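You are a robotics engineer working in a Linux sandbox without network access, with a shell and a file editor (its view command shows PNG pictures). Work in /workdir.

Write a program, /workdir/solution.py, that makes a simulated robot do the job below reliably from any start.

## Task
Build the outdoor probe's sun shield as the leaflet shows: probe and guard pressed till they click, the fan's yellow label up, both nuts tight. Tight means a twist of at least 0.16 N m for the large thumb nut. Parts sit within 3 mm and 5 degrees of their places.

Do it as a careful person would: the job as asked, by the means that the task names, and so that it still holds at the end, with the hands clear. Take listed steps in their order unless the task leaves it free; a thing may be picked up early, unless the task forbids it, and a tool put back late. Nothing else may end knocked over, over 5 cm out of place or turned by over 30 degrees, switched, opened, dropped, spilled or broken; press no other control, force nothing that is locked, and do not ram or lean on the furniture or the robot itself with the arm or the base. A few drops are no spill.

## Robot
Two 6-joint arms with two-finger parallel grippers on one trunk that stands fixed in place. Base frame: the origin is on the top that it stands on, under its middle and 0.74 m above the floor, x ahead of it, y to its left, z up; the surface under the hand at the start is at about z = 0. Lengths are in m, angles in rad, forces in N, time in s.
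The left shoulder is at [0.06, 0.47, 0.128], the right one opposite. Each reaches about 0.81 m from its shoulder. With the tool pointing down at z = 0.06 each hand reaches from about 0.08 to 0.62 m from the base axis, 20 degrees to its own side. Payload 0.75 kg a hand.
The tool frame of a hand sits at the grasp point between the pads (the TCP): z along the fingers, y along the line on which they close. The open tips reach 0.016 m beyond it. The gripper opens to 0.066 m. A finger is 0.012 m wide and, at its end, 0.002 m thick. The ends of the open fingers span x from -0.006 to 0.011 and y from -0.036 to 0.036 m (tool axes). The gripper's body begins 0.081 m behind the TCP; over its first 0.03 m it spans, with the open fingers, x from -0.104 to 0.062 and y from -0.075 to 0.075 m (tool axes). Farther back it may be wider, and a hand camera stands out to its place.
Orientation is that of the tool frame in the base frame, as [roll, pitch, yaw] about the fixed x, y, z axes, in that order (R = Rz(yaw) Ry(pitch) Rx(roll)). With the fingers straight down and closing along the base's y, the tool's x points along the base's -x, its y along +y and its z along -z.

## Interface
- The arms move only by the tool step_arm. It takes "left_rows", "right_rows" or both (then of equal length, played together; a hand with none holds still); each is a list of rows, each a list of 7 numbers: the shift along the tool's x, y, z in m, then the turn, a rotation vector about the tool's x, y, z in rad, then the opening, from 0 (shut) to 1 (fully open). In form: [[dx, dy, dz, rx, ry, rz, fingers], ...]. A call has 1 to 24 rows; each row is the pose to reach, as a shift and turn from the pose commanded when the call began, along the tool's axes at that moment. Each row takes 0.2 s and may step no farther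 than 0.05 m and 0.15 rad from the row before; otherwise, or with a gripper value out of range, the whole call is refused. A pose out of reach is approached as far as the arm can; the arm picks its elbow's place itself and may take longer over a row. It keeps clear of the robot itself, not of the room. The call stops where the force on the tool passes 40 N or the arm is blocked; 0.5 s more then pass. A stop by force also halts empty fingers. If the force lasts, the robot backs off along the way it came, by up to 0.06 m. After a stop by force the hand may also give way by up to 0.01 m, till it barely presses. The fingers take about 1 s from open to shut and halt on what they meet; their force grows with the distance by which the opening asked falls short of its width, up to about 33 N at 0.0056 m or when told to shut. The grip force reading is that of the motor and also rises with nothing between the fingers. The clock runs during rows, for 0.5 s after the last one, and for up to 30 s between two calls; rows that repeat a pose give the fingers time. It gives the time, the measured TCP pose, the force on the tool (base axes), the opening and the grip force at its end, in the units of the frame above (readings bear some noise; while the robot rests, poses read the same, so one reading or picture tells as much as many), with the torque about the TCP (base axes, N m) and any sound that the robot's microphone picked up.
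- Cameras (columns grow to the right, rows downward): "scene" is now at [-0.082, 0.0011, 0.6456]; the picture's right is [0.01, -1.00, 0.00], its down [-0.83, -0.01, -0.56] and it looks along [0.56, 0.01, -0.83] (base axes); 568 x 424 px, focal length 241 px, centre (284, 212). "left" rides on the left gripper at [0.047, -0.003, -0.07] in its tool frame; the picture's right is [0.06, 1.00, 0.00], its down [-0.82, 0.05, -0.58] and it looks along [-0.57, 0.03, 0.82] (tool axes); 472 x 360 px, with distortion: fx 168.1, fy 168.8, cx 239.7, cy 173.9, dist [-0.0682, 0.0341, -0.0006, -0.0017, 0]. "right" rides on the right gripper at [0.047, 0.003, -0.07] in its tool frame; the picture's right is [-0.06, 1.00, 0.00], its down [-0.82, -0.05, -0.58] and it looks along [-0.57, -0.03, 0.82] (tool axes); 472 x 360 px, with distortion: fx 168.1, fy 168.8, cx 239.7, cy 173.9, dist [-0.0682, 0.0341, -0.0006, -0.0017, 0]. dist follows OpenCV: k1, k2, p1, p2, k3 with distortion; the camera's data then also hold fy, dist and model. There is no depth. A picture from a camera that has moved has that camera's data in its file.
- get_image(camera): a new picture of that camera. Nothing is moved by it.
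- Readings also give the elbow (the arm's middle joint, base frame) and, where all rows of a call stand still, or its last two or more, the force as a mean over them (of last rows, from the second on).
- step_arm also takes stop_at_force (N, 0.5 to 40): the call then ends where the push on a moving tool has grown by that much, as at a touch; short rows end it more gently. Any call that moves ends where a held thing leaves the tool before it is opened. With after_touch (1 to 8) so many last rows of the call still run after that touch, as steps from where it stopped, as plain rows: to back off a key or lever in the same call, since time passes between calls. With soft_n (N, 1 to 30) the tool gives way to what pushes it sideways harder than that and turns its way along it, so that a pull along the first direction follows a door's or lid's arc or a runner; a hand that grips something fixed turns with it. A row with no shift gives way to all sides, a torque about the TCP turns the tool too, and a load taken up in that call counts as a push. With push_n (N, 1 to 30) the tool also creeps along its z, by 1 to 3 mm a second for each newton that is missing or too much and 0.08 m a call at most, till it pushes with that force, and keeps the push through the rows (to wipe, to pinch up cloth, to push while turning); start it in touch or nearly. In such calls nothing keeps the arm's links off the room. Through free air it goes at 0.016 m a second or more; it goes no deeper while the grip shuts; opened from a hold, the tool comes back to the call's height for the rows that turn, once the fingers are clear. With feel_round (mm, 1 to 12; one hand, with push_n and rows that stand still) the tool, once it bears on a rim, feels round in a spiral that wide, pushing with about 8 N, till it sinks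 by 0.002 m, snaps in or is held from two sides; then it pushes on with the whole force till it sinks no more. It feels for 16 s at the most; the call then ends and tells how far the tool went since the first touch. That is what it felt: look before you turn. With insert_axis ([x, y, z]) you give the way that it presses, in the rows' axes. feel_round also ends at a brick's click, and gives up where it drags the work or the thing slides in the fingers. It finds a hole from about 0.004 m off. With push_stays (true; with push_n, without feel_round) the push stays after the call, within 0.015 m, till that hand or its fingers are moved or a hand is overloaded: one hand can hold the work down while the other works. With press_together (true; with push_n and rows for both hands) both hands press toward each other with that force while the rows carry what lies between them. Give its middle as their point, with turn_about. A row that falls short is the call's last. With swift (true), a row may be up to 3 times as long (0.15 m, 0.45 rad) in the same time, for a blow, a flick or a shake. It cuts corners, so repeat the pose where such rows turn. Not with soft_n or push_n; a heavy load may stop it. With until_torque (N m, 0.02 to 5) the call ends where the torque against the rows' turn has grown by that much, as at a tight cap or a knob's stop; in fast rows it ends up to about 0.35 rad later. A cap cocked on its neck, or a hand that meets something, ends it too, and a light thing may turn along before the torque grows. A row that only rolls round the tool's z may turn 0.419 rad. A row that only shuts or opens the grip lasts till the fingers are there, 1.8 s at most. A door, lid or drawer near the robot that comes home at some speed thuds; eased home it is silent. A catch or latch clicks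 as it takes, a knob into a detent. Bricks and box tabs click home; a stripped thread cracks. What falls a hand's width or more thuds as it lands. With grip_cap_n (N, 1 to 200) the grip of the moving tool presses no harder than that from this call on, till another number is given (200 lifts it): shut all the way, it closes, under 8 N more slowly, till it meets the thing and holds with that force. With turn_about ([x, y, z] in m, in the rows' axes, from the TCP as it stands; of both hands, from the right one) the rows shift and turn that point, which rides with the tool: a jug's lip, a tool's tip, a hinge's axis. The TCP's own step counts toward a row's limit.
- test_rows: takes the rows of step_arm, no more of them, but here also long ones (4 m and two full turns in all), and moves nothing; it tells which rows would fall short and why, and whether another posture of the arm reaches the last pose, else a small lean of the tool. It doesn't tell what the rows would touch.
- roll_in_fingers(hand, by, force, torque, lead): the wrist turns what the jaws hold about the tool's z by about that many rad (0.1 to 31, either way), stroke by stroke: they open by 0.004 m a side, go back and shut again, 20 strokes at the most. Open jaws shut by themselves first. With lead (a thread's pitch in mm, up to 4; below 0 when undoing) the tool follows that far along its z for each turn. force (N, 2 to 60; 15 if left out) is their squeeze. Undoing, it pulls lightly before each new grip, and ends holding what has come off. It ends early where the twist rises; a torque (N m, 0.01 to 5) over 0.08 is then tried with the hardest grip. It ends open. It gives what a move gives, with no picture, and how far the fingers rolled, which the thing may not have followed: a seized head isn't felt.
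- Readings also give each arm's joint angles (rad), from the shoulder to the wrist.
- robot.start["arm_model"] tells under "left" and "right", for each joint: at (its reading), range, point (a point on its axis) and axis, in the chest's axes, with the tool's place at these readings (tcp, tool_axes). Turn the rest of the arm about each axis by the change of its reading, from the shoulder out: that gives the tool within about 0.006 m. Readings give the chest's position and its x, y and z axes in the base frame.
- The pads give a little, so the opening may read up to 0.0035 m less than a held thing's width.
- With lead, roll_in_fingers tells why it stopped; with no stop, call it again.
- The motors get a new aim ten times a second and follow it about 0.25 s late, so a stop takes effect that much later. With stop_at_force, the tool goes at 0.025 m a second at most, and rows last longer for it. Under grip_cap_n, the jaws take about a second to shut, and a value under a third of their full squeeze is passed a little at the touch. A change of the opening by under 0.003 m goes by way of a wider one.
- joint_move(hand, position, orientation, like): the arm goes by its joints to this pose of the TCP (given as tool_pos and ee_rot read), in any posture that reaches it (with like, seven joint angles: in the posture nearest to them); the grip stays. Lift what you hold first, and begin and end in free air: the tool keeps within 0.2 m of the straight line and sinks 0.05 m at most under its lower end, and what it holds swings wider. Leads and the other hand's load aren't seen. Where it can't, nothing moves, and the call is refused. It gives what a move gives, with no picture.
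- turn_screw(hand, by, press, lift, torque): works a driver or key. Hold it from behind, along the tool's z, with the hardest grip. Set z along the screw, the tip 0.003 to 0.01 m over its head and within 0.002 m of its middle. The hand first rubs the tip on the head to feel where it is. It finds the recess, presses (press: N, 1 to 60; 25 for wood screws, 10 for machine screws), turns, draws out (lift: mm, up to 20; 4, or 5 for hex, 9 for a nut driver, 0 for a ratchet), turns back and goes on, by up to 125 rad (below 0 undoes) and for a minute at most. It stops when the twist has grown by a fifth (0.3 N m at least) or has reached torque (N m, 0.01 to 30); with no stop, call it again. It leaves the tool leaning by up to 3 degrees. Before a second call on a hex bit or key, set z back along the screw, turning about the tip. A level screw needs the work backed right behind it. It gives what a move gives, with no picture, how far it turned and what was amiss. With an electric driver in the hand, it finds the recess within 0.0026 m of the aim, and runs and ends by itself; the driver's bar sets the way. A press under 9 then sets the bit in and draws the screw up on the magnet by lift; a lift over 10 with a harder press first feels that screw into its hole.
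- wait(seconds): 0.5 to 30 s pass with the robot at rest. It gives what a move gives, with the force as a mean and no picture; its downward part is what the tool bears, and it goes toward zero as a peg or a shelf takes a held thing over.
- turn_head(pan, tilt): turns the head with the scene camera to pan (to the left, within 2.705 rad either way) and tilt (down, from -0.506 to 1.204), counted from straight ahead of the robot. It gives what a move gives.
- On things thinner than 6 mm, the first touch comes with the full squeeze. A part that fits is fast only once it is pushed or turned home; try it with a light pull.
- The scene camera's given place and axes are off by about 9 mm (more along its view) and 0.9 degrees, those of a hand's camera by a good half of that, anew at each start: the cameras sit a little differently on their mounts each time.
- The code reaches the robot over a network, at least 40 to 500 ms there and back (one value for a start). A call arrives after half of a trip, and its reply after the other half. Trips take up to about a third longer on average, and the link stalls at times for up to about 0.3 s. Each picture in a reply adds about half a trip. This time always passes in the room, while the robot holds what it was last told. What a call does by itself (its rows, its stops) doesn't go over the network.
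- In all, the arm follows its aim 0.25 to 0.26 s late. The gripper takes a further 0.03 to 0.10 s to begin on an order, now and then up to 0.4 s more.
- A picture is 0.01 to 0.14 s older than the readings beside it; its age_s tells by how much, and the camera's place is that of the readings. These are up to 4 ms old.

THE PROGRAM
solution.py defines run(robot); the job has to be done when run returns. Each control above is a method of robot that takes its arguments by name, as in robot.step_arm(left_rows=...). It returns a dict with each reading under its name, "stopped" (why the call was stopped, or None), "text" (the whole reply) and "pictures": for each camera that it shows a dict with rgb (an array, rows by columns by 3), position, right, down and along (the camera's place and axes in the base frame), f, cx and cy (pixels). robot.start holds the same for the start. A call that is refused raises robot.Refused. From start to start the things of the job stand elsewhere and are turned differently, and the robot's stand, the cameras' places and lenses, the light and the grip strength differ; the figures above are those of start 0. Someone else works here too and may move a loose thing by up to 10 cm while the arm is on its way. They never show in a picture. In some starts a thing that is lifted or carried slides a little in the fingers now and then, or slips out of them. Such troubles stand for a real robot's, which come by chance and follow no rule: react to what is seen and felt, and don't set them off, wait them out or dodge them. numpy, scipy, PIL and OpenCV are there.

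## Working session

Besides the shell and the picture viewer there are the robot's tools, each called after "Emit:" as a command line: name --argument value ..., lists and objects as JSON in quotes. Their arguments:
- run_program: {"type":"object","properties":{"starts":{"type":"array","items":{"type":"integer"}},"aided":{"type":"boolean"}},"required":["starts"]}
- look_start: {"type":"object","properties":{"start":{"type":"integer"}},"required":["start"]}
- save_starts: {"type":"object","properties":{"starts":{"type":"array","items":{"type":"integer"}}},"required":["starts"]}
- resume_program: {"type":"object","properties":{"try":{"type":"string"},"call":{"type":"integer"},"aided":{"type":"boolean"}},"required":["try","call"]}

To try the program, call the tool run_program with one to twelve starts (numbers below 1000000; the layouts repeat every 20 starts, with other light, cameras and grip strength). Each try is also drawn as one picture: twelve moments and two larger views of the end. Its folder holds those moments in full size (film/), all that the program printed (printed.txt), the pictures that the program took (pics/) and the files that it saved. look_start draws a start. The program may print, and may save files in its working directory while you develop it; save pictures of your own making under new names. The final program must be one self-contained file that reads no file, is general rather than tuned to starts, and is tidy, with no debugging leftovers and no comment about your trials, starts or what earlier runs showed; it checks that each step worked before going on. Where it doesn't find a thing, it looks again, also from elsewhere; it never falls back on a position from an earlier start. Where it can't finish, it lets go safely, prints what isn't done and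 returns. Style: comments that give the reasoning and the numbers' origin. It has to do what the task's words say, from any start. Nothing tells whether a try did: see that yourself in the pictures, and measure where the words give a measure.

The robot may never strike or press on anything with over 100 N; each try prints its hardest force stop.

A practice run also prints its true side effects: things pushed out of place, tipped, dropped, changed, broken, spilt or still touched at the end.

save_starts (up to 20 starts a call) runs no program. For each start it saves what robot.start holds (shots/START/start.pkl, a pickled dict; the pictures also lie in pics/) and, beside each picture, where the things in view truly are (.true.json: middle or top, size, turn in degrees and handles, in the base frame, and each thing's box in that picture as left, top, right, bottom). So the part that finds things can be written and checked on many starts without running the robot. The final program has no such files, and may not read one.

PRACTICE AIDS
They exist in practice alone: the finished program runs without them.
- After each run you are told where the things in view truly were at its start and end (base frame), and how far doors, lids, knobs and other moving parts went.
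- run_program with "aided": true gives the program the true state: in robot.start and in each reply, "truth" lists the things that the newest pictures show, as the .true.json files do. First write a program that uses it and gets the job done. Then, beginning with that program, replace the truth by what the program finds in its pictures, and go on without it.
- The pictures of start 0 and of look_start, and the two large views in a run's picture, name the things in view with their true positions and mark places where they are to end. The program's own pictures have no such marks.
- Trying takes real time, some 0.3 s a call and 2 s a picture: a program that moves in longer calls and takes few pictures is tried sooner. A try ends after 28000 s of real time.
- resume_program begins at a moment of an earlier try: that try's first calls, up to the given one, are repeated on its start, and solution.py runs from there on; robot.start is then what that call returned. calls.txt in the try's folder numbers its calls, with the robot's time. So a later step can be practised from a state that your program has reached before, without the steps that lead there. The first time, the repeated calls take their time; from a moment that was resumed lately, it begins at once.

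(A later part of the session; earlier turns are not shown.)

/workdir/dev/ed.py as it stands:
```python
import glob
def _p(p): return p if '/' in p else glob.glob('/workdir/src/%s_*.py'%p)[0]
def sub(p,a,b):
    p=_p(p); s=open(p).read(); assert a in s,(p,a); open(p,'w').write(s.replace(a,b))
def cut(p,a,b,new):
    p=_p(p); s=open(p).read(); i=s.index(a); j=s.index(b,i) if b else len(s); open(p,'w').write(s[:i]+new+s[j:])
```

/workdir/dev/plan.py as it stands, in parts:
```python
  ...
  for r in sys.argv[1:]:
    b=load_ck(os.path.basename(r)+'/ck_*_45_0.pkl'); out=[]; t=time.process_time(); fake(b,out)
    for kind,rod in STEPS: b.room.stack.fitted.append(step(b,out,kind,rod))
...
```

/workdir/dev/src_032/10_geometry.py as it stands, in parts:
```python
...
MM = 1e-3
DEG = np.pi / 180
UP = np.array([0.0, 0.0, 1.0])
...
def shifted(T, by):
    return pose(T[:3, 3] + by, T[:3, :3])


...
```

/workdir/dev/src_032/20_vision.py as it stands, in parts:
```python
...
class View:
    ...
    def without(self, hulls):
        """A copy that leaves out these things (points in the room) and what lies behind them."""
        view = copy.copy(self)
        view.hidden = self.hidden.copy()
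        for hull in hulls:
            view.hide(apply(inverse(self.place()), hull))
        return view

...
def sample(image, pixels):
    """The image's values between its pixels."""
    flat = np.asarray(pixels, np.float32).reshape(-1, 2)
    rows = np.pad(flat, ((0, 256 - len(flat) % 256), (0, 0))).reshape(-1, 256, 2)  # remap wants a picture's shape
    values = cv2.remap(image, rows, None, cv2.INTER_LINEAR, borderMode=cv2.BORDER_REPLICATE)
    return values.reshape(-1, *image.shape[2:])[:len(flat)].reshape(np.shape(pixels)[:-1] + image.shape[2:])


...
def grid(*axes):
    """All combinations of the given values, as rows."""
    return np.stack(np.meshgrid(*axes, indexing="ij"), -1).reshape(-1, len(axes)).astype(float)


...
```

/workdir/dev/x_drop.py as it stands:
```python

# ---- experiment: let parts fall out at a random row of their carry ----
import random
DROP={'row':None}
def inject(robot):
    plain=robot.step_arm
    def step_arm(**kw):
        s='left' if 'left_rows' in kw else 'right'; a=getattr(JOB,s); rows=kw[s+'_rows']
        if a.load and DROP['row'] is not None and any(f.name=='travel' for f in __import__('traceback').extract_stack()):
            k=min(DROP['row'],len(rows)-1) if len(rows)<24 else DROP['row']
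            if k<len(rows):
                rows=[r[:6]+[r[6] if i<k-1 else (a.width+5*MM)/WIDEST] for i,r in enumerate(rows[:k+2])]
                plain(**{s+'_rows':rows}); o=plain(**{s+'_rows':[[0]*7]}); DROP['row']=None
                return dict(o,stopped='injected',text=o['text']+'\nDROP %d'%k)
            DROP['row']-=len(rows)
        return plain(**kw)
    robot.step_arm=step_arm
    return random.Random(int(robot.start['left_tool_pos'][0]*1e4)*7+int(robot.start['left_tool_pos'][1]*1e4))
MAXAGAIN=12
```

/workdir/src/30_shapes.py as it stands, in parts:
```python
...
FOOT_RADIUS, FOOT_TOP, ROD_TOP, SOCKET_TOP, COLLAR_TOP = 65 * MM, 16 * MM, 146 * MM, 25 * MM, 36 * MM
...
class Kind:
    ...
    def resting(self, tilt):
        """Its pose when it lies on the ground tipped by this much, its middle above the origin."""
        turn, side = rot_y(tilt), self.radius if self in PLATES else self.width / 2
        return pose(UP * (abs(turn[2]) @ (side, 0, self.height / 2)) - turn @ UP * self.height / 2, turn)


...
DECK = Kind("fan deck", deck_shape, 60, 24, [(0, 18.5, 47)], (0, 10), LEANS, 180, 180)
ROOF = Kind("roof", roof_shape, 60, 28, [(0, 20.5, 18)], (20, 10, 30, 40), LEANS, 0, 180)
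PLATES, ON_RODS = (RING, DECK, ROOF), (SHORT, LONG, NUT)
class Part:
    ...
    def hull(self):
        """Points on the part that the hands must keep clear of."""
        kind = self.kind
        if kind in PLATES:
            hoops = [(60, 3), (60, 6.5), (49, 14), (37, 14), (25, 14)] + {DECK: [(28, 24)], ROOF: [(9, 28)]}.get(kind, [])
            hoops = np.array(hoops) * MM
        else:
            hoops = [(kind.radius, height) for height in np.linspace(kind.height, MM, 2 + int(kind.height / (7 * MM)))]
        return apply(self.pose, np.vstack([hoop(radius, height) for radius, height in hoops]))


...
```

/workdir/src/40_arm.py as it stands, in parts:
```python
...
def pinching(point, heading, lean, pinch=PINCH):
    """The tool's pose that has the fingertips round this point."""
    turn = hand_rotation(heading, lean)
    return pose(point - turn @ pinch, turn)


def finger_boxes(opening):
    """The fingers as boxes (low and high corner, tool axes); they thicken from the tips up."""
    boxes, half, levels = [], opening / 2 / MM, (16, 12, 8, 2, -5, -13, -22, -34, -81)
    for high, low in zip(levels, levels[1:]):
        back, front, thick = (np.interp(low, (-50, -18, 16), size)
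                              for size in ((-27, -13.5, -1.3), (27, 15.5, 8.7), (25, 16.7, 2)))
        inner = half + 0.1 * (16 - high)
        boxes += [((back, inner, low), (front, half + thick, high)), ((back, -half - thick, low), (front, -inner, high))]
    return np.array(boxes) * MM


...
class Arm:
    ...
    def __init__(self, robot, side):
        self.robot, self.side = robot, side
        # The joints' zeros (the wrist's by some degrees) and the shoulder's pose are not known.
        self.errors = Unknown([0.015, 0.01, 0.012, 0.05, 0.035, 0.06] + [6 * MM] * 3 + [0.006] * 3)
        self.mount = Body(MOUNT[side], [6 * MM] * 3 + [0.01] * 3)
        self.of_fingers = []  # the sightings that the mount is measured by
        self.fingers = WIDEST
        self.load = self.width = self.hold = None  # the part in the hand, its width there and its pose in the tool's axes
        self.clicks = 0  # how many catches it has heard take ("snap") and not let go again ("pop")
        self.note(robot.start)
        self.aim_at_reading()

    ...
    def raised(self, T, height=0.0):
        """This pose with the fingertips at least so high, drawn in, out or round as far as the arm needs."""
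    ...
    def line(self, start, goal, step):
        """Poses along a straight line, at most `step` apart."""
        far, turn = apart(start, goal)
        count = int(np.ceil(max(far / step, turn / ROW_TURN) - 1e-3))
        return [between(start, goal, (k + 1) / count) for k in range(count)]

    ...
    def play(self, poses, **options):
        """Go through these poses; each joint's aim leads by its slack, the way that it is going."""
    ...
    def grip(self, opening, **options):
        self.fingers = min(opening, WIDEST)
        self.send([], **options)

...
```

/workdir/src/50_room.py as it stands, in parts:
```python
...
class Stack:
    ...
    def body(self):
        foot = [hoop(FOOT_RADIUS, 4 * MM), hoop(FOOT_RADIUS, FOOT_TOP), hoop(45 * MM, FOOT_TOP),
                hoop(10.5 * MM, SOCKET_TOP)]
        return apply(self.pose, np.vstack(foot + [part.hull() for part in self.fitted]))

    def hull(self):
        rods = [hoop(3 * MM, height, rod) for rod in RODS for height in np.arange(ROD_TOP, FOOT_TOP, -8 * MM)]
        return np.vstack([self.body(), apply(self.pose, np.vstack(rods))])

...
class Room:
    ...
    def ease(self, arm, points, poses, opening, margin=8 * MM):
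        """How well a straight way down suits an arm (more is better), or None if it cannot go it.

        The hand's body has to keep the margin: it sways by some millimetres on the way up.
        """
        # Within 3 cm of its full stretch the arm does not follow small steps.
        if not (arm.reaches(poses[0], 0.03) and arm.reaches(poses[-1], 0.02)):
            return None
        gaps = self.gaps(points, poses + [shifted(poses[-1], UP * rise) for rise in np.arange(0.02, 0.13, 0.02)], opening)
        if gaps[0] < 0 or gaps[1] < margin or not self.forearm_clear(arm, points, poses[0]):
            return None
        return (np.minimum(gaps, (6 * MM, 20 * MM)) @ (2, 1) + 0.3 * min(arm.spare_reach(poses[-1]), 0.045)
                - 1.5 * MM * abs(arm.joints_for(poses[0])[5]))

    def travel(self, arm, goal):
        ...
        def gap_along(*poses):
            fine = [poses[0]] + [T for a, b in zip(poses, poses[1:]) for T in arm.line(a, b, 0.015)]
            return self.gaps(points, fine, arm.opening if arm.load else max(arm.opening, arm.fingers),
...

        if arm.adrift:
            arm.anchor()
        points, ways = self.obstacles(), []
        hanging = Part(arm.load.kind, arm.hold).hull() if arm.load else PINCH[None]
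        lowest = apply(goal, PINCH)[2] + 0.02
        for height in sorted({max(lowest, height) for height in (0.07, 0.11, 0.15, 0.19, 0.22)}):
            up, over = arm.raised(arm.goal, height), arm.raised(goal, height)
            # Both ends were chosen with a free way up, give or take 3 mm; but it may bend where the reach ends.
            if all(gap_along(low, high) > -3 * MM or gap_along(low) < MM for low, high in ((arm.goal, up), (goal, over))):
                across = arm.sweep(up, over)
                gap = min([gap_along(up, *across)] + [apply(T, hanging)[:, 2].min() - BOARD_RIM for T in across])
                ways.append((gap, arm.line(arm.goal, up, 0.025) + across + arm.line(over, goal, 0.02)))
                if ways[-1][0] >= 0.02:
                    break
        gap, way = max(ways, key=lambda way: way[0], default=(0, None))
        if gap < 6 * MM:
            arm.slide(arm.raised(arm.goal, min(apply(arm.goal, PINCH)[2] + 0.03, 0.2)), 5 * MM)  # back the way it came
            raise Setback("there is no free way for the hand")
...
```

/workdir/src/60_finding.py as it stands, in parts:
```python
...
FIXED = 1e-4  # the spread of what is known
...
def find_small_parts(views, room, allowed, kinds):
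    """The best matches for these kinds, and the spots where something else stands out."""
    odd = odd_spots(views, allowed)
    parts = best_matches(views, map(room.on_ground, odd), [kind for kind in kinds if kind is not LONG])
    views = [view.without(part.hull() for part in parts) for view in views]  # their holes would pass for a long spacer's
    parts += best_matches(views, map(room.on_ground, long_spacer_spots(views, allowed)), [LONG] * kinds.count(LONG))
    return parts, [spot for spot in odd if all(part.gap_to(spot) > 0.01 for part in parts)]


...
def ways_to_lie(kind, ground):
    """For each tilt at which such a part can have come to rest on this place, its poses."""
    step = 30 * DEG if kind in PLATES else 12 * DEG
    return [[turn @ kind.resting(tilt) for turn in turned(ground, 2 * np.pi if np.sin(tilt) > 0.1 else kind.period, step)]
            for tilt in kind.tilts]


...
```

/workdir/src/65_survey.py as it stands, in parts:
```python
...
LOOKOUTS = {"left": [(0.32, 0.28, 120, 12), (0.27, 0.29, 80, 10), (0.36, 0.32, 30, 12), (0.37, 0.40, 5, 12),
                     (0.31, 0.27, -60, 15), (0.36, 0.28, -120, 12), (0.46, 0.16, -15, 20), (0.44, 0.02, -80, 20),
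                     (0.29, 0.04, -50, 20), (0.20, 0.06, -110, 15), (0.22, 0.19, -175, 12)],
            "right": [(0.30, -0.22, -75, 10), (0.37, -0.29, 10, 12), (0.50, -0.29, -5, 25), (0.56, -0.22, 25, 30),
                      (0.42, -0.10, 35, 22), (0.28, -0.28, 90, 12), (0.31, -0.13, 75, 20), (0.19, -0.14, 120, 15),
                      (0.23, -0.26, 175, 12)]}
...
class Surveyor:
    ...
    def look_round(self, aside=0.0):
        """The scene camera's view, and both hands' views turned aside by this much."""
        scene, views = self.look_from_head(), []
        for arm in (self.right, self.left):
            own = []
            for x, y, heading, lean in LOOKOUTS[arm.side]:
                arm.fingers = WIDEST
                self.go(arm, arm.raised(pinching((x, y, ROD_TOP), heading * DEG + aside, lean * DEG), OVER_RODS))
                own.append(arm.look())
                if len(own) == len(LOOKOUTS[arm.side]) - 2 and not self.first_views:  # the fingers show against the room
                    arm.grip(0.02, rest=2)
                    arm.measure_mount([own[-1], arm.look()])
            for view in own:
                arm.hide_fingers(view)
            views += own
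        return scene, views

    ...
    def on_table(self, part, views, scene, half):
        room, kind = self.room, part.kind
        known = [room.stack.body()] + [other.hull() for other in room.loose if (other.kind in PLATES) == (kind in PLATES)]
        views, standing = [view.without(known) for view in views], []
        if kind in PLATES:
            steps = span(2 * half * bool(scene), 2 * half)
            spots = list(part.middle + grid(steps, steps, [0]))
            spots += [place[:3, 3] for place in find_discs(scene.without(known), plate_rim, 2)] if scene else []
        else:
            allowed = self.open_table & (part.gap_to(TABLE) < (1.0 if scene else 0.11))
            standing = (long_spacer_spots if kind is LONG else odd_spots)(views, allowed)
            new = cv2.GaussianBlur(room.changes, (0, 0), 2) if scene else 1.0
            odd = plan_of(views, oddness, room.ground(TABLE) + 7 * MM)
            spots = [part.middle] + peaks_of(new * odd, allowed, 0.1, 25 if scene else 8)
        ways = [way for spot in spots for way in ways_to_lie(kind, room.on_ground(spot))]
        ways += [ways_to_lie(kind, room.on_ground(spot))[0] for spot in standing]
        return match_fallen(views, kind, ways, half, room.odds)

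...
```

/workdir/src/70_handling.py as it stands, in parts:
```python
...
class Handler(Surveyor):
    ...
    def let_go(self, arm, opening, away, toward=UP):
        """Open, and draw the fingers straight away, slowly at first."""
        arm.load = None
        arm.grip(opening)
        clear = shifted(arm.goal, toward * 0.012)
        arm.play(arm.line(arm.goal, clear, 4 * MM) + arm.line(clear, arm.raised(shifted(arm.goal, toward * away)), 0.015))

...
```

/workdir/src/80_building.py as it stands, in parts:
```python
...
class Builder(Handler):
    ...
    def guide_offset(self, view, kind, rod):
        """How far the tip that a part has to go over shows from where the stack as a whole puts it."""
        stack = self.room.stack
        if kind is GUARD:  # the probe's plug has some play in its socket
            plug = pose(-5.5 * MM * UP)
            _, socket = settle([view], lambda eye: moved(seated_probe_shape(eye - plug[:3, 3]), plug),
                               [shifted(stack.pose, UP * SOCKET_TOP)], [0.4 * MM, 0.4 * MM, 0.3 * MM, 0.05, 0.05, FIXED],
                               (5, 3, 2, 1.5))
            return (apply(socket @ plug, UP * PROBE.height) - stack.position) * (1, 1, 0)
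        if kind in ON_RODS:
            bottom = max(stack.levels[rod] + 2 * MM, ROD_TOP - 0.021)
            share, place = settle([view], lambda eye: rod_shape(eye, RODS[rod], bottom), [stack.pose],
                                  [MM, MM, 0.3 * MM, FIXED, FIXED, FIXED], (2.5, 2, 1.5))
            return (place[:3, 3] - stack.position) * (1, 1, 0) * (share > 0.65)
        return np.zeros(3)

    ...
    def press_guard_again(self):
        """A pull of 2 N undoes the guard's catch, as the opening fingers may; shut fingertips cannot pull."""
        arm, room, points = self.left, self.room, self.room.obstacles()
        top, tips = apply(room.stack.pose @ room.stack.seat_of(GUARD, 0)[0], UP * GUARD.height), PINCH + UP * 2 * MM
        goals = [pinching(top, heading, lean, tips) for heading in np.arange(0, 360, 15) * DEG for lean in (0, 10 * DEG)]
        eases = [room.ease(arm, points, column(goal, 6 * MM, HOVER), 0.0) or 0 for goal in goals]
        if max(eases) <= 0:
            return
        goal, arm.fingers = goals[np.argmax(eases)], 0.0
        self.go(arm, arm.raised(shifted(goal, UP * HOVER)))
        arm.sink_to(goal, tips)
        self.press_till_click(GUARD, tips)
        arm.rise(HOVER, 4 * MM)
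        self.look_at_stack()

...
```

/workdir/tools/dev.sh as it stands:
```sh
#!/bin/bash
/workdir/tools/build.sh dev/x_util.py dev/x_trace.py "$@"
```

```bash
cd /workdir; cat > /tmp/e.py <<'E'
exec(open('dev/ed.py').read())
sub('30','''            hoops = [(60, 3), (60, 6.5), (49, 14), (37, 14), (25, 14)] + {DECK: [(28, 24)], ROOF: [(9, 28)]}.get(kind, [])
            hoops = np.array(hoops) * MM''','''            on_top = {DECK: [(28, 24)], ROOF: [(9, 28)]}.get(kind, [])  # the deck's frame, the roof's knob
            hoops = np.array([(60, 3), (60, 6.5), (49, 14), (37, 14), (25, 14)] + on_top) * MM''')
sub('40','''(front, half + thick, high)), ((back''','''(front, half + thick, high)),
                  ((back''')
sub('40','''        self.load = self.width = self.hold = None  # the part in the hand, its width there and its pose in the tool's axes''','''        self.load = None  # the part in the hand
        self.width = self.hold = None  # its width there, and its pose in the tool's axes''')
sub('50','''        gaps = self.gaps(points, poses + [shifted(poses[-1], UP * rise) for rise in np.arange(0.02, 0.13, 0.02)], opening)''','''        above = [shifted(poses[-1], UP * rise) for rise in np.arange(0.02, 0.13, 0.02)]
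        gaps = self.gaps(points, poses + above, opening)''')
sub('50','''or gap_along(low) < MM for low''','''or gap_along(low) < MM
                   for low''')
sub('60','''    views = [view.without(part.hull() for part in parts) for view in views]  # their holes would pass for a long spacer's''','''    # The holes of these would pass for a long spacer's.
    views = [view.without(part.hull() for part in parts) for view in views]''')
sub('60','''    return [[turn @ kind.resting(tilt) for turn''','''    return [[turn @ kind.resting(tilt)
             for turn''')
sub('65','''                if len(own) == len(LOOKOUTS[arm.side]) - 2 and not self.first_views:  # the fingers show against the room
                    arm.grip(0.02, rest=2)''','''                if len(own) == len(LOOKOUTS[arm.side]) - 2 and not self.first_views:
                    arm.grip(0.02, rest=2)  # from here the fingers show well against the room''')
sub('65','''        known = [room.stack.body()] + [other.hull() for other in room.loose if (other.kind in PLATES) == (kind in PLATES)]''','''        known = [other.hull() for other in room.loose if (other.kind in PLATES) == (kind in PLATES)]
        known.append(room.stack.body())''')
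sub('70','''        clear = shifted(arm.goal, toward * 0.012)
        arm.play(arm.line(arm.goal, clear, 4 * MM) + arm.line(clear, arm.raised(shifted(arm.goal, toward * away)), 0.015))''','''        clear, end = shifted(arm.goal, toward * 0.012), arm.raised(shifted(arm.goal, toward * away))
        arm.play(arm.line(arm.goal, clear, 4 * MM) + arm.line(clear, end, 0.015))''')
sub('80','''                               [shifted(stack.pose, UP * SOCKET_TOP)], [0.4 * MM, 0.4 * MM, 0.3 * MM, 0.05, 0.05, FIXED],
                               (5, 3, 2, 1.5))''','''                               [shifted(stack.pose, UP * SOCKET_TOP)],
                               [0.4 * MM, 0.4 * MM, 0.3 * MM, 0.05, 0.05, FIXED], (5, 3, 2, 1.5))''')
sub('80','''        goals = [pinching(top, heading, lean, tips) for heading in np.arange(0, 360, 15) * DEG for lean in (0, 10 * DEG)]''','''        goals = [pinching(top, heading, lean, tips) for heading, lean in grid(np.arange(0, 360, 15), (0, 10)) * DEG]''')
E
python /tmp/e.py; awk 'length>120' src/*.py | wc -l; cat > dev/x_stress.py <<'E'

_run1=run
def run(robot):
    rnd=inject(robot); todo=set(rnd.sample([0,1,2,3,5,7,8,10,11,12,13,14,15,16,17],2)); old=Builder.fetch
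    def fetch(b,kind,rod):
        n=len(b.room.stack.fitted)
        if n in todo: todo.remove(n); DROP['row']=rnd.randint(2,22)
        return old(b,kind,rod)
    Builder.fetch=fetch; _run1(robot)
MAXAGAIN=6
E
tools/dev.sh dev/x_drop.py dev/x_stress.py; rm -rf dev/src_035; cp -r src dev/src_035; sed -i "s/ck_\*_45_0.pkl/ck_*_0.pkl/" dev/plan.py; OMP_NUM_THREADS=1 timeout 300 python dev/plan.py runs/032_start195 2>&1 | tail -5 | cut -c1-500 & OMP_NUM_THREADS=1 timeout 300 python dev/sv.py runs/032_start197 2>&1 | tail -4 | cut -c1-400; wait
```

```text
0
2499 solution.py
197 24s 18 19 2 err 3.7 yaw 7 fan low thumb nut 0.64 false probe 0.50 (106 -363) [] [('thumb nut', 23), ('thumb nut', 21)]
rss 278
195 37s  pr gu ri+15 S+10 S+10 ri+20 S/42+5 SR>+5 ri+5 SR> SR>+5 de faR> L+5 L/42+15 ro/40 nu nu/20
```

Emit:
run_program --starts '[188,189,190,191,192,193,194,196,198,199]' --aided true

```text
start 188: the program ran to its end; ended at 1776 s after 793 calls; force stops 0; side effects: none; picture: runs/035_start188/film.png
truly, at the start (base frame, m): shield foot middle [0.386, 0.132, 0.073], turned 86.0 degrees; louvre ring middle [0.295, 0.44, 0.012], turned -90.0 degrees; short spacer middle [0.431, -0.033, 0.013], turned -154.0 degrees; short spacer middle [0.099, -0.252, 0.008], turned -8.0 degrees; louvre ring middle [0.294, 0.3, 0.012], turned -90.0 degrees; short spacer middle [0.375, -0.207, 0.013], turned 117.0 degrees; short spacer middle [0.43, 0.004, 0.008], turned -9.0 degrees; louvre ring middle [0.435, 0.439, 0.012], turned -90.0 degrees; short spacer middle [0.633, -0.192, 0.008], turned -60.0 degrees; fan deck middle [0.434, 0.299, 0.017], turned -90.0 degrees; small fan middle [0.446, -0.121, 0.015], turned -167.0 degrees; shield roof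 middle [0.164, 0.094, 0.014], turned -96.0 degrees; long spacer middle [0.081, -0.099, 0.019], turned -65.0 degrees; long spacer middle [0.312, -0.252, 0.024], turned -84.0 degrees; long probe middle [0.203, -0.174, 0.022], turned -52.0 degrees; sintered probe guard middle [0.465, -0.301, 0.013], turned 158.0 degrees
truly, at the end (base frame, m): shield foot middle [0.385, 0.132, 0.073], turned 87.0 degrees; louvre ring middle [0.385, 0.131, 0.032], turned -93.0 degrees; louvre ring middle [0.386, 0.131, 0.05], turned -92.0 degrees; louvre ring middle [0.386, 0.131, 0.068], turned -93.0 degrees; fan deck middle [0.434, 0.299, 0.017], turned -90.0 degrees; small fan middle [0.448, -0.121, 0.015], turned -167.0 degrees; shield roof middle [0.072, 0.064, 0.014], turned -96.0 degrees; long spacer middle [0.081, -0.099, 0.019], turned -65.0 degrees; large thumb nut middle [0.368, -0.098, 0.012], turned 64.0 degrees; large thumb nut middle [0.413, -0.249, 0.012], turned 11.0 degrees; green t-shirt middle [0.307, -0.488, 0.039], its own corners (two of the hem, then the upper outer ends) [[0.388, -0.493, 0.006], [0.312, -0.511, 0.005], [0.291, -0.39, 0.005], [0.368, -0.561, 0.007]], the middle of its top edge [0.215, -0.435, 0.006], 17% lying open; washing basket middle [0.422, -0.478, 0.043], turned -90.0 degrees; orange t-shirt middle [0.514, -0.459, 0.039], its own corners (two of the hem, then the upper outer ends) [[0.49, -0.399, 0.005], [0.537, -0.45, 0.005], [0.504, -0.567, 0.005], [0.475, -0.484, 0.005]], the middle of its top edge [0.493, -0.475, 0.081], 17% lying open; green parts board middle [0.37, -0.149, 0.008], turned -90.0 degrees
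Setback: the probe has slipped out of the fingers
Setback: the probe is not as it was
Setback: the probe guard is not as it was
Setback: the short spacer has slipped out of the fingers
Setback: no hand can take the short spacer
Setback: no hand can take the short spacer
Setback: no hand can take the short spacer
Setback: the short spacer is not as it was
Setback: the short spacer is not as it was
Setback: the short spacer is not as it was
Setback: the short spacer is not as it was
CRASH RuntimeError('dev abort') [('run', 2473), ('run', 2445), ('run', 2316), ('persist', 2302), ('new
real 2878 s cpu 389 s

start 189: the program ran to its end; ended at 2125 s after 1042 calls; force stops 0; side effects: none; picture: runs/035_start189/film.png
truly, at the start (base frame, m): shield foot middle [0.373, 0.114, 0.073], turned -88.0 degrees; louvre ring middle [0.27, 0.438, 0.012], turned -91.0 degrees; short spacer middle [0.133, -0.102, 0.008], turned -87.0 degrees; short spacer middle [0.409, -0.266, 0.013], turned 126.0 degrees; louvre ring middle [0.268, 0.298, 0.012], turned -91.0 degrees; short spacer middle [0.41, -0.307, 0.008], turned -165.0 degrees; louvre ring middle [0.41, 0.436, 0.012], turned -91.0 degrees; short spacer middle [0.162, -0.248, 0.008], turned 2.0 degrees; short spacer middle [0.601, -0.157, 0.008], turned 164.0 degrees; fan deck middle [0.408, 0.296, 0.017], turned -91.0 degrees; small fan middle [0.581, -0.22, 0.01], turned 89.0 degrees; shield roof middle [0.432, -0.083, 0.019], turned -90.0 degrees; long spacer middle [0.492, 0.029, 0.019], turned -101.0 degrees; long spacer middle [0.31, -0.015, 0.024], turned -98.0 degrees; long probe middle [0.231, -0.213, 0.027], turned 9.0 degrees; sintered probe guard middle [0.433, 0.007, 0.013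], turned -30.0 degrees
truly, at the end (base frame, m): shield foot middle [0.37, 0.117, 0.073], turned -94.0 degrees; louvre ring middle [0.37, 0.116, 0.032], turned -94.0 degrees; louvre ring middle [0.37, 0.116, 0.069], turned 87.0 degrees; louvre ring middle [0.37, 0.116, 0.05], turned -94.0 degrees; fan deck middle [0.371, 0.117, 0.092], turned -94.0 degrees; shield roof middle [0.371, 0.116, 0.135], turned -94.0 degrees; large thumb nut middle [0.373, 0.154, 0.141], turned 153.0 degrees; large thumb nut middle [0.368, 0.079, 0.141], turned -22.0 degrees; green t-shirt middle [0.307, -0.488, 0.039], its own corners (two of the hem, then the upper outer ends) [[0.388, -0.492, 0.006], [0.312, -0.511, 0.005], [0.291, -0.39, 0.005], [0.368, -0.561, 0.007]], the middle of its top edge [0.215, -0.435, 0.006], 17% lying open; washing basket middle [0.422, -0.478, 0.043], turned -90.0 degrees; green parts board middle [0.339, 0.367, 0.005], turned -91.0 degrees; orange t-shirt middle [0.514, -0.459, 0.039], its own corners (two of the hem, then the upper outer ends) [[0.49, -0.399, 0.005], [0.537, -0.45, 0.005], [0.504, -0.566, 0.005], [0.476, -0.483, 0.005]], the middle of its top edge [0.493, -0.475, 0.081], 17% lying open; blue plug middle [0.319, 0.69, 0.006], turned 90.0 degrees; red plug middle [0.277, 0.702, 0.006], turned 90.0 degrees; green plug middle [0.193, 0.695, 0.006], turned 90.0 degrees; orange plug middle [0.235, 0.73, 0.006], turned 90.0 degrees
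Setback: the louvre ring has slipped out of the fingers
Setback: the louvre ring was tipped over and has to be found anew
Setback: the fan has slipped out of the fingers
Setback: the long spacer is not as it was
The sun shield is built.
sim 2125 s, 1042 calls
real 4449 s cpu 332 s

start 190: the program ran to its end; ended at 2201 s after 1029 calls; force stops 0; side effects: none; picture: runs/035_start190/film.png
truly, at the start (base frame, m): shield foot middle [0.404, 0.121, 0.073], turned -88.0 degrees; louvre ring middle [0.293, 0.444, 0.012], turned -88.0 degrees; short spacer middle [0.254, -0.045, 0.013], turned 30.0 degrees; short spacer middle [0.318, -0.307, 0.008], turned 59.0 degrees; louvre ring middle [0.297, 0.304, 0.012], turned -88.0 degrees; short spacer middle [0.392, -0.282, 0.013], turned -150.0 degrees; short spacer middle [0.555, -0.24, 0.008], turned -67.0 degrees; louvre ring middle [0.433, 0.448, 0.012], turned -88.0 degrees; short spacer middle [0.167, -0.121, 0.008], turned 124.0 degrees; short spacer middle [0.106, -0.223, 0.008], turned 174.0 degrees; fan deck middle [0.437, 0.308, 0.017], turned -88.0 degrees; small fan middle [0.362, -0.213, 0.015], turned 118.0 degrees; shield roof middle [0.432, -0.083, 0.019], turned -90.0 degrees; long spacer middle [0.511, 0.004, 0.019], turned -19.0 degrees; long spacer middle [0.454, -0.206, 0.024], turned 61.0 degrees; long probe middle [0.27, 0.198, 0.022], turned -156.0 degrees
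truly, at the end (base frame, m): shield foot middle [0.406, 0.128, 0.073], turned -86.0 degrees; louvre ring middle [0.406, 0.129, 0.032], turned 94.0 degrees; louvre ring middle [0.406, 0.128, 0.05], turned -86.0 degrees; louvre ring middle [0.406, 0.129, 0.069], turned -85.0 degrees; fan deck middle [0.405, 0.129, 0.092], turned -86.0 degrees; shield roof middle [0.406, 0.128, 0.135], turned -86.0 degrees; large thumb nut middle [0.403, 0.166, 0.141], turned -67.0 degrees; large thumb nut middle [0.409, 0.09, 0.141], turned -133.0 degrees; green t-shirt middle [0.307, -0.488, 0.039], its own corners (two of the hem, then the upper outer ends) [[0.388, -0.493, 0.006], [0.312, -0.511, 0.005], [0.291, -0.39, 0.005], [0.368, -0.561, 0.007]], the middle of its top edge [0.215, -0.435, 0.006], 17% lying open; washing basket middle [0.422, -0.478, 0.043], turned -90.0 degrees; green parts board middle [0.365, 0.376, 0.005], turned -88.0 degrees; orange t-shirt middle [0.514, -0.459, 0.039], its own corners (two of the hem, then the upper outer ends) [[0.49, -0.399, 0.005], [0.537, -0.45, 0.005], [0.504, -0.567, 0.005], [0.475, -0.484, 0.005]], the middle of its top edge [0.493, -0.475, 0.081], 17% lying open; blue plug middle [0.319, 0.69, 0.006], turned 90.0 degrees; red plug middle [0.277, 0.702, 0.006], turned 90.0 degrees; green plug middle [0.193, 0.695, 0.006], turned 90.0 degrees; orange plug middle [0.235, 0.73, 0.006], turned 90.0 degrees
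Setback: the probe has slipped out of the fingers
Setback: the short spacer has slipped out of the fingers
Setback: the short spacer has slipped out of the fingers
The sun shield is built.
sim 2201 s, 1029 calls
real 4218 s cpu 238 s

start 191: the program ran to its end; ended at 1526 s after 689 calls; force stops 0; side effects: none; picture: runs/035_start191/film.png
truly, at the start (base frame, m): shield foot middle [0.312, 0.114, 0.073], turned -145.0 degrees; louvre ring middle [0.291, 0.448, 0.012], turned -89.0 degrees; short spacer middle [0.083, -0.091, 0.008], turned 159.0 degrees; louvre ring middle [0.294, 0.308, 0.012], turned -89.0 degrees; short spacer middle [0.265, -0.131, 0.013], turned -53.0 degrees; louvre ring middle [0.431, 0.452, 0.012], turned -89.0 degrees; short spacer middle [0.199, 0.118, 0.008], turned 101.0 degrees; short spacer middle [0.143, -0.107, 0.008], turned 26.0 degrees; fan deck middle [0.434, 0.312, 0.017], turned -89.0 degrees; small fan middle [0.139, -0.023, 0.01], turned 16.0 degrees; shield roof middle [0.432, -0.083, 0.019], turned -90.0 degrees; long spacer middle [0.507, 0.156, 0.019], turned 73.0 degrees; long spacer middle [0.336, -0.209, 0.024], turned -71.0 degrees; long probe middle [0.497, 0.023, 0.022], turned 125.0 degrees; sintered probe guard middle [0.174, 0.17, 0.013], turned -8.0 degrees; large thumb nut middle [0.179, 0.275, 0.007], turned -167.0 degrees
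truly, at the end (base frame, m): shield foot middle [0.312, 0.114, 0.073], turned -145.0 degrees; louvre ring middle [0.312, 0.114, 0.032], turned 35.0 degrees; louvre ring middle [0.312, 0.114, 0.05], turned 35.0 degrees; short spacer middle [0.343, 0.135, 0.083], turned 6.0 degrees; louvre ring middle [0.312, 0.115, 0.068], turned 35.0 degrees; fan deck middle [0.434, 0.312, 0.017], turned -89.0 degrees; small fan middle [0.139, -0.023, 0.01], turned 16.0 degrees; shield roof middle [0.432, -0.083, 0.019], turned -90.0 degrees; long spacer middle [0.507, 0.156, 0.019], turned 73.0 degrees; long spacer middle [0.336, -0.209, 0.024], turned -71.0 degrees; long probe middle [0.311, 0.114, 0.041], turned 114.0 degrees; sintered probe guard middle [0.311, 0.115, 0.057], turned 12.0 degrees; large thumb nut middle [0.179, 0.275, 0.007], turned -167.0 degrees; large thumb nut middle [0.336, -0.123, 0.012], turned -136.0 degrees; green t-shirt middle [0.307, -0.488, 0.039], its own corners (two of the hem, then the upper outer ends) [[0.388, -0.492, 0.006], [0.312, -0.511, 0.005], [0.291, -0.39, 0.005], [0.368, -0.561, 0.007]], the middle of its top edge [0.215, -0.435, 0.006], 17% lying open; washing basket middle [0.422, -0.478, 0.043], turned -90.0 degrees
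Setback: the short spacer has slipped out of the fingers
Setback: the short spacer is not as it was
Setback: the arm was stopped on its way
Setback: the arm was stopped on its way
Setback: the arm was stopped on its way
Setback: the arm was stopped on its way
Setback: the arm was stopped on its way
Setback: the arm was stopped on its way
CRASH RuntimeError('dev abort') [('run', 2473), ('run', 2445), ('run', 2316), ('persist', 2302), ('new
real 2554 s cpu 313 s

start 192: the program ran to its end; ended at 2197 s after 1057 calls; force stops 0; side effects: none; picture: runs/035_start192/film.png
truly, at the start (base frame, m): shield foot middle [0.381, 0.134, 0.073], turned -91.0 degrees; louvre ring middle [0.274, 0.455, 0.012], turned -93.0 degrees; short spacer middle [0.363, -0.202, 0.013], turned 33.0 degrees; short spacer middle [0.279, 0.065, 0.008], turned 121.0 degrees; louvre ring middle [0.267, 0.315, 0.012], turned -93.0 degrees; short spacer middle [0.622, -0.154, 0.008], turned 87.0 degrees; short spacer middle [0.14, -0.289, 0.008], turned 52.0 degrees; louvre ring middle [0.414, 0.448, 0.012], turned -93.0 degrees; short spacer middle [0.215, -0.002, 0.008], turned -119.0 degrees; fan deck middle [0.407, 0.308, 0.017], turned -93.0 degrees; small fan middle [0.407, -0.248, 0.015], turned -43.0 degrees; shield roof middle [0.444, -0.098, 0.019], turned -102.0 degrees; long spacer middle [0.435, 0.006, 0.019], turned -79.0 degrees; long spacer middle [0.537, -0.142, 0.019], turned 114.0 degrees; sintered probe guard middle [0.285, -0.03, 0.018], turned -16.0 degrees; large thumb nut middle [0.214, -0.118, 0.009], turned 3.0 degrees
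truly, at the end (base frame, m): shield foot middle [0.377, 0.138, 0.073], turned -95.0 degrees; louvre ring middle [0.378, 0.138, 0.05], turned -96.0 degrees; louvre ring middle [0.377, 0.138, 0.032], turned -95.0 degrees; louvre ring middle [0.377, 0.138, 0.069], turned 85.0 degrees; fan deck middle [0.377, 0.139, 0.092], turned -95.0 degrees; shield roof middle [0.378, 0.137, 0.135], turned -96.0 degrees; large thumb nut middle [0.381, 0.176, 0.141], turned 96.0 degrees; large thumb nut middle [0.374, 0.1, 0.141], turned 67.0 degrees; green t-shirt middle [0.307, -0.488, 0.039], its own corners (two of the hem, then the upper outer ends) [[0.388, -0.492, 0.006], [0.312, -0.511, 0.005], [0.291, -0.39, 0.005], [0.368, -0.561, 0.007]], the middle of its top edge [0.215, -0.435, 0.006], 17% lying open; washing basket middle [0.422, -0.478, 0.043], turned -90.0 degrees; green parts board middle [0.341, 0.381, 0.005], turned -93.0 degrees; orange t-shirt middle [0.514, -0.459, 0.039], its own corners (two of the hem, then the upper outer ends) [[0.49, -0.399, 0.005], [0.537, -0.45, 0.005], [0.504, -0.566, 0.005], [0.476, -0.483, 0.005]], the middle of its top edge [0.493, -0.475, 0.081], 17% lying open; blue plug middle [0.319, 0.69, 0.006], turned 90.0 degrees; red plug middle [0.277, 0.702, 0.006], turned 90.0 degrees; green plug middle [0.193, 0.695, 0.006], turned 90.0 degrees; orange plug middle [0.235, 0.73, 0.006], turned 90.0 degrees
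Setback: the louvre ring has slipped out of the fingers
Setback: the short spacer has slipped out of the fingers
Setback: the long spacer does not go home
Setback: the thumb nut is not as it was
The sun shield is built.
sim 2197 s, 1057 calls
real 4983 s cpu 303 s

start 193: the program ran to its end; ended at 2577 s after 1119 calls; force stops 0; side effects: none; picture: runs/035_start193/film.png
truly, at the start (base frame, m): shield foot middle [0.357, 0.061, 0.073], turned 158.0 degrees; louvre ring middle [0.304, 0.39, 0.012], turned -92.0 degrees; short spacer middle [0.095, -0.324, 0.008], turned 4.0 degrees; short spacer middle [0.243, -0.228, 0.013], turned 122.0 degrees; louvre ring middle [0.3, 0.25, 0.012], turned -92.0 degrees; short spacer middle [0.12, -0.063, 0.008], turned 164.0 degrees; short spacer middle [0.327, -0.351, 0.008], turned 2.0 degrees; louvre ring middle [0.444, 0.386, 0.012], turned -92.0 degrees; short spacer middle [0.426, -0.328, 0.013], turned -150.0 degrees; short spacer middle [0.197, -0.137, 0.008], turned -151.0 degrees; fan deck middle [0.44, 0.246, 0.017], turned -92.0 degrees; small fan middle [0.264, -0.281, 0.015], turned -155.0 degrees; shield roof middle [0.429, -0.148, 0.019], turned 127.0 degrees; long spacer middle [0.481, -0.014, 0.019], turned 83.0 degrees; long spacer middle [0.389, -0.352, 0.019], turned -73.0 degrees; long probe middle [0.23, 0.076, 0.022], turned 149.0 degrees
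truly, at the end (base frame, m): shield foot middle [0.352, 0.063, 0.073], turned 152.0 degrees; louvre ring middle [0.352, 0.063, 0.032], turned -28.0 degrees; louvre ring middle [0.352, 0.062, 0.05], turned -28.0 degrees; louvre ring middle [0.352, 0.063, 0.069], turned 153.0 degrees; fan deck middle [0.352, 0.063, 0.092], turned -28.0 degrees; shield roof middle [0.352, 0.063, 0.135], turned 151.0 degrees; large thumb nut middle [0.385, 0.045, 0.141], turned 19.0 degrees; large thumb nut middle [0.318, 0.081, 0.141], turned 59.0 degrees; green t-shirt middle [0.307, -0.538, 0.039], its own corners (two of the hem, then the upper outer ends) [[0.388, -0.543, 0.006], [0.312, -0.561, 0.005], [0.291, -0.44, 0.005], [0.368, -0.611, 0.007]], the middle of its top edge [0.215, -0.485, 0.006], 17% lying open; washing basket middle [0.422, -0.528, 0.043], turned -90.0 degrees; orange t-shirt middle [0.514, -0.509, 0.039], its own corners (two of the hem, then the upper outer ends) [[0.49, -0.449, 0.005], [0.537, -0.5, 0.005], [0.504, -0.617, 0.005], [0.475, -0.534, 0.005]], the middle of its top edge [0.493, -0.525, 0.081], 17% lying open; green parts board middle [0.372, 0.318, 0.005], turned -92.0 degrees; blue plug middle [0.319, 0.64, 0.006], turned 90.0 degrees; red plug middle [0.277, 0.652, 0.006], turned 90.0 degrees; green plug middle [0.193, 0.645, 0.006], turned 90.0 degrees; orange plug middle [0.235, 0.68, 0.006], turned 90.0 degrees
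Setback: the probe has slipped out of the fingers
Setback: the louvre ring has slipped out of the fingers
Setback: the short spacer has slipped out of the fingers
Setback: the roof has slipped out of the fingers
The sun shield is built.
sim 2577 s, 1119 calls
real 5049 s cpu 298 s

start 194: the program ran to its end; ended at 1101 s after 433 calls; force stops 0; side effects: none; picture: runs/035_start194/film.png
truly, at the start (base frame, m): shield foot middle [0.367, 0.107, 0.073], turned -90.0 degrees; louvre ring middle [0.289, 0.445, 0.012], turned -90.0 degrees; short spacer middle [0.234, 0.135, 0.008], turned 172.0 degrees; short spacer middle [0.341, 0.004, 0.008], turned 137.0 degrees; louvre ring middle [0.289, 0.305, 0.012], turned -90.0 degrees; short spacer middle [0.32, -0.069, 0.013], turned -141.0 degrees; short spacer middle [0.297, -0.131, 0.013], turned 24.0 degrees; louvre ring middle [0.429, 0.445, 0.012], turned -90.0 degrees; short spacer middle [0.276, -0.026, 0.013], turned -131.0 degrees; short spacer middle [0.181, -0.005, 0.008], turned -168.0 degrees; fan deck middle [0.429, 0.305, 0.017], turned -90.0 degrees; small fan middle [0.154, -0.289, 0.01], turned -62.0 degrees; shield roof middle [0.433, -0.101, 0.019], turned -143.0 degrees; long spacer middle [0.508, 0.127, 0.019], turned 116.0 degrees; long spacer middle [0.396, -0.216, 0.024], turned -24.0 degrees; long probe middle [0.264, -0.111, 0.027], turned -107.0 degrees
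truly, at the end (base frame, m): shield foot middle [0.368, 0.108, 0.073], turned -92.0 degrees; louvre ring middle [0.007, 0.164, 0.007], turned -79.0 degrees; short spacer middle [0.369, 0.145, 0.065], turned 71.0 degrees; louvre ring middle [0.368, 0.107, 0.032], turned -92.0 degrees; short spacer middle [0.317, -0.064, 0.013], turned -141.0 degrees; short spacer middle [0.295, -0.126, 0.013], turned 24.0 degrees; louvre ring middle [0.369, 0.107, 0.05], turned -92.0 degrees; short spacer middle [0.367, 0.07, 0.065], turned -59.0 degrees; fan deck middle [0.43, 0.309, 0.017], turned -91.0 degrees; small fan middle [0.154, -0.289, 0.01], turned -62.0 degrees; shield roof middle [0.431, -0.095, 0.019], turned -143.0 degrees; long spacer middle [0.508, 0.127, 0.019], turned 116.0 degrees; long spacer middle [0.395, -0.211, 0.024], turned -23.0 degrees; long probe middle [0.368, 0.108, 0.041], turned -35.0 degrees; sintered probe guard middle [0.367, 0.108, 0.057], turned -102.0 degrees; large thumb nut middle [0.164, -0.142, 0.007], turned -1.0 degrees
Setback: the louvre ring has slipped out of the fingers
Setback: the louvre ring was tipped over and has to be found anew
Setback: there is no free way for the hand
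Setback: there is no free way for the hand
Setback: there is no free way for the hand
Setback: there is no free way for the hand
Setback: there is no free way for the hand
Setback: there is no free way for the hand
Setback: there is no free way for the hand
Setback: there is no free way for the hand
Setback: there is no free way for the hand
Setback: there is no free way for the hand
Setback: there is no free way for the hand
Setback: there is no free way for the hand
Setback: there is no free way for the hand
Not done: the louvre ring is not on, the short spacer is not on, the s
sim 1101 s, 433 calls
real 1905 s cpu 218 s

start 196: the program ran to its end; ended at 1531 s after 727 calls; force stops 0; side effects: none; picture: runs/035_start196/film.png
truly, at the start (base frame, m): shield foot middle [0.354, 0.101, 0.073], turned -105.0 degrees; louvre ring middle [0.292, 0.441, 0.012], turned -96.0 degrees; short spacer middle [0.239, 0.169, 0.008], turned -58.0 degrees; short spacer middle [0.282, -0.274, 0.013], turned 100.0 degrees; louvre ring middle [0.278, 0.302, 0.012], turned -96.0 degrees; short spacer middle [0.346, -0.243, 0.013], turned -13.0 degrees; louvre ring middle [0.431, 0.427, 0.012], turned -96.0 degrees; short spacer middle [0.284, -0.147, 0.013], turned 130.0 degrees; fan deck middle [0.417, 0.288, 0.017], turned -96.0 degrees; small fan middle [0.29, -0.045, 0.015], turned 0.0 degrees; shield roof middle [0.432, -0.083, 0.019], turned -90.0 degrees; long spacer middle [0.504, 0.005, 0.019], turned 144.0 degrees; long spacer middle [0.343, -0.307, 0.019], turned 33.0 degrees; long probe middle [0.185, 0.004, 0.022], turned 177.0 degrees; sintered probe guard middle [0.47, -0.173, 0.018], turned -78.0 degrees; large thumb nut middle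 [0.212, -0.164, 0.009], turned 26.0 degrees
truly, at the end (base frame, m): shield foot middle [0.354, 0.101, 0.073], turned -104.0 degrees; louvre ring middle [0.354, 0.102, 0.032], turned -104.0 degrees; louvre ring middle [0.354, 0.101, 0.05], turned -104.0 degrees; louvre ring middle [0.354, 0.101, 0.068], turned -104.0 degrees; fan deck middle [0.354, 0.102, 0.092], turned -104.0 degrees; small fan middle [0.354, 0.102, 0.103], turned -14.0 degrees; shield roof middle [0.432, -0.083, 0.019], turned -90.0 degrees; long spacer middle [0.363, 0.139, 0.112], turned 98.0 degrees; long spacer middle [0.343, -0.307, 0.019], turned 33.0 degrees; large thumb nut middle [0.212, -0.164, 0.009], turned 26.0 degrees; large thumb nut middle [0.586, -0.249, 0.007], turned 67.0 degrees; green t-shirt middle [0.307, -0.488, 0.039], its own corners (two of the hem, then the upper outer ends) [[0.388, -0.493, 0.006], [0.312, -0.511, 0.005], [0.291, -0.39, 0.005], [0.368, -0.561, 0.007]], the middle of its top edge [0.215, -0.435, 0.006], 17% lying open; washing basket middle [0.422, -0.478, 0.043], turned -90.0 degrees; green parts board middle [0.355, 0.364, 0.005], turned -96.0 degrees; orange t-shirt middle [0.514, -0.459, 0.039], its own corners (two of the hem, then the upper outer ends) [[0.49, -0.399, 0.005], [0.537, -0.45, 0.005], [0.504, -0.567, 0.005], [0.475, -0.484, 0.005]], the middle of its top edge [0.493, -0.475, 0.081], 17% lying open; blue plug middle [0.319, 0.69, 0.006], turned 90.0 degrees
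Setback: the louvre ring has slipped out of the fingers
Setback: the short spacer has slipped out of the fingers
Setback: no hand can take the long spacer
Setback: no hand can take the long spacer
Setback: there is no free way for the hand
Setback: there is no free way for the hand
Setback: there is no free way for the hand
Setback: there is no free way for the hand
Setback: there is no free way for the hand
Setback: there is no free way for the hand
Setback: there is no free way for the hand
Setback: there is no free way for the hand
Setback: there is no free way for the hand
Setback: there is no free way for the hand
Setback: there is no free way for the hand
Setback: there is no free way for the hand
Not done: the long spacer is not on, the roof is not on, the thumb nut
sim 1531 s, 727 calls
real 2791 s cpu 322 s

start 198: the program ran to its end; ended at 1650 s after 757 calls; force stops 0; side effects: none; picture: runs/035_start198/film.png
truly, at the start (base frame, m): shield foot middle [0.383, 0.109, 0.073], turned 3.0 degrees; louvre ring middle [0.271, 0.449, 0.012], turned -90.0 degrees; short spacer middle [0.237, -0.192, 0.013], turned -62.0 degrees; short spacer middle [0.134, -0.236, 0.008], turned -150.0 degrees; louvre ring middle [0.272, 0.309, 0.012], turned -90.0 degrees; short spacer middle [0.189, 0.111, 0.008], turned -167.0 degrees; short spacer middle [0.315, -0.044, 0.013], turned 99.0 degrees; louvre ring middle [0.411, 0.45, 0.012], turned -90.0 degrees; short spacer middle [0.176, -0.107, 0.008], turned 16.0 degrees; short spacer middle [0.481, 0.115, 0.008], turned 119.0 degrees; fan deck middle [0.412, 0.31, 0.017], turned -90.0 degrees; small fan middle [0.424, -0.217, 0.015], turned 99.0 degrees; shield roof middle [0.432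, -0.083, 0.019], turned -90.0 degrees; long spacer middle [0.579, -0.166, 0.019], turned 163.0 degrees; long spacer middle [0.648, -0.181, 0.019], turned 59.0 degrees; long probe middle [0.503, -0.21, 0.027], turned -30.0 degrees
truly, at the end (base frame, m): shield foot middle [0.382, 0.108, 0.073], turned 1.0 degrees; louvre ring middle [0.383, 0.108, 0.032], turned 2.0 degrees; short spacer middle [0.344, 0.107, 0.085], turned -77.0 degrees; short spacer middle [0.42, 0.109, 0.085], turned -121.0 degrees; louvre ring middle [0.382, 0.108, 0.05], turned 1.0 degrees; louvre ring middle [0.382, 0.107, 0.07], turned -179.0 degrees; fan deck middle [0.398, 0.183, 0.048], turned -8.0 degrees; small fan middle [0.424, -0.218, 0.015], turned 99.0 degrees; shield roof middle [0.432, -0.084, 0.019], turned -90.0 degrees; long spacer middle [0.579, -0.166, 0.019], turned 163.0 degrees; long spacer middle [0.648, -0.181, 0.019], turned 59.0 degrees; long probe middle [0.382, 0.108, 0.041], turned 16.0 degrees; sintered probe guard middle [0.382, 0.107, 0.057], turned -123.0 degrees; large thumb nut middle [0.125, 0.084, 0.007], turned 34.0 degrees; large thumb nut middle [0.282, 0.128, 0.007], turned -131.0 degrees; green t-shirt middle [0.307, -0.488, 0.039], its own corners (two of the hem, then the upper outer ends) [[0.388, -0.493, 0.006], [0.312, -0.511, 0.005], [0.291, -0.39, 0.005], [0.368, -0.561, 0.007]], the middle of its top edge [0.215, -0.435, 0.006], 17% lying open
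Setback: the louvre ring has slipped out of the fingers
Setback: the fingers do not get hold of the short spacer
Setback: the fan deck has slipped out of the fingers
Setback: no hand can take the fan deck
Setback: the fan deck is not as it was
Setback: no hand can take the fan deck
Setback: no hand can take the fan deck
Setback: no hand can take the fan deck
Setback: no hand can take the fan deck
CRASH RuntimeError('dev abort') [('run', 2473), ('run', 2445), ('run', 2316), ('persist', 2302), ('new
real 2941 s cpu 425 s

start 199: the program ran to its end; ended at 1746 s after 901 calls; force stops 0; side effects: none; picture: runs/035_start199/film.png
truly, at the start (base frame, m): shield foot middle [0.397, 0.117, 0.073], turned -96.0 degrees; louvre ring middle [0.3, 0.446, 0.012], turned -88.0 degrees; short spacer middle [0.171, -0.121, 0.008], turned -6.0 degrees; short spacer middle [0.27, -0.151, 0.013], turned 26.0 degrees; louvre ring middle [0.19, 0.184, 0.007], turned -135.0 degrees; short spacer middle [0.344, 0.016, 0.008], turned -126.0 degrees; short spacer middle [0.277, -0.083, 0.013], turned 114.0 degrees; louvre ring middle [0.44, 0.451, 0.012], turned -88.0 degrees; short spacer middle [0.331, -0.036, 0.013], turned 106.0 degrees; short spacer middle [0.405, -0.2, 0.013], turned -81.0 degrees; fan deck middle [0.368, 0.297, 0.017], turned 75.0 degrees; small fan middle [0.131, -0.009, 0.01], turned 136.0 degrees; shield roof middle [0.432, -0.083, 0.019], turned -90.0 degrees; long spacer middle [0.282, 0.049, 0.019], turned -115.0 degrees; long spacer middle [0.157, -0.282, 0.019], turned 179.0 degrees; long probe middle [0.141, -0.125, 0.022], turned -95.0 degrees
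truly, at the end (base frame, m): shield foot middle [0.391, 0.115, 0.073], turned -102.0 degrees; louvre ring middle [0.391, 0.115, 0.032], turned 78.0 degrees; louvre ring middle [0.391, 0.115, 0.05], turned -101.0 degrees; louvre ring middle [0.391, 0.115, 0.069], turned -101.0 degrees; fan deck middle [0.391, 0.115, 0.092], turned 79.0 degrees; shield roof middle [0.391, 0.116, 0.135], turned -102.0 degrees; large thumb nut middle [0.383, 0.078, 0.141], turned -109.0 degrees; large thumb nut middle [0.399, 0.152, 0.141], turned 107.0 degrees; green t-shirt middle [0.307, -0.488, 0.039], its own corners (two of the hem, then the upper outer ends) [[0.388, -0.492, 0.006], [0.312, -0.511, 0.005], [0.291, -0.39, 0.005], [0.368, -0.561, 0.007]], the middle of its top edge [0.215, -0.435, 0.006], 17% lying open; washing basket middle [0.422, -0.478, 0.043], turned -90.0 degrees; green parts board middle [0.373, 0.378, 0.005], turned -88.0 degrees; orange t-shirt middle [0.514, -0.459, 0.039], its own corners (two of the hem, then the upper outer ends) [[0.49, -0.399, 0.005], [0.537, -0.45, 0.005], [0.504, -0.566, 0.005], [0.476, -0.483, 0.005]], the middle of its top edge [0.493, -0.475, 0.081], 17% lying open; blue plug middle [0.319, 0.69, 0.006], turned 90.0 degrees; red plug middle [0.277, 0.702, 0.006], turned 90.0 degrees; green plug middle [0.193, 0.695, 0.006], turned 90.0 degrees; orange plug middle [0.235, 0.73, 0.006], turned 90.0 degrees
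Setback: the probe has slipped out of the fingers
Setback: the short spacer is not as it was
Setback: the thumb nut has slipped out of the fingers
Setback: the fingers do not get hold of the thumb nut
The sun shield is built.
sim 1746 s, 901 calls
real 3678 s cpu 215 s
```

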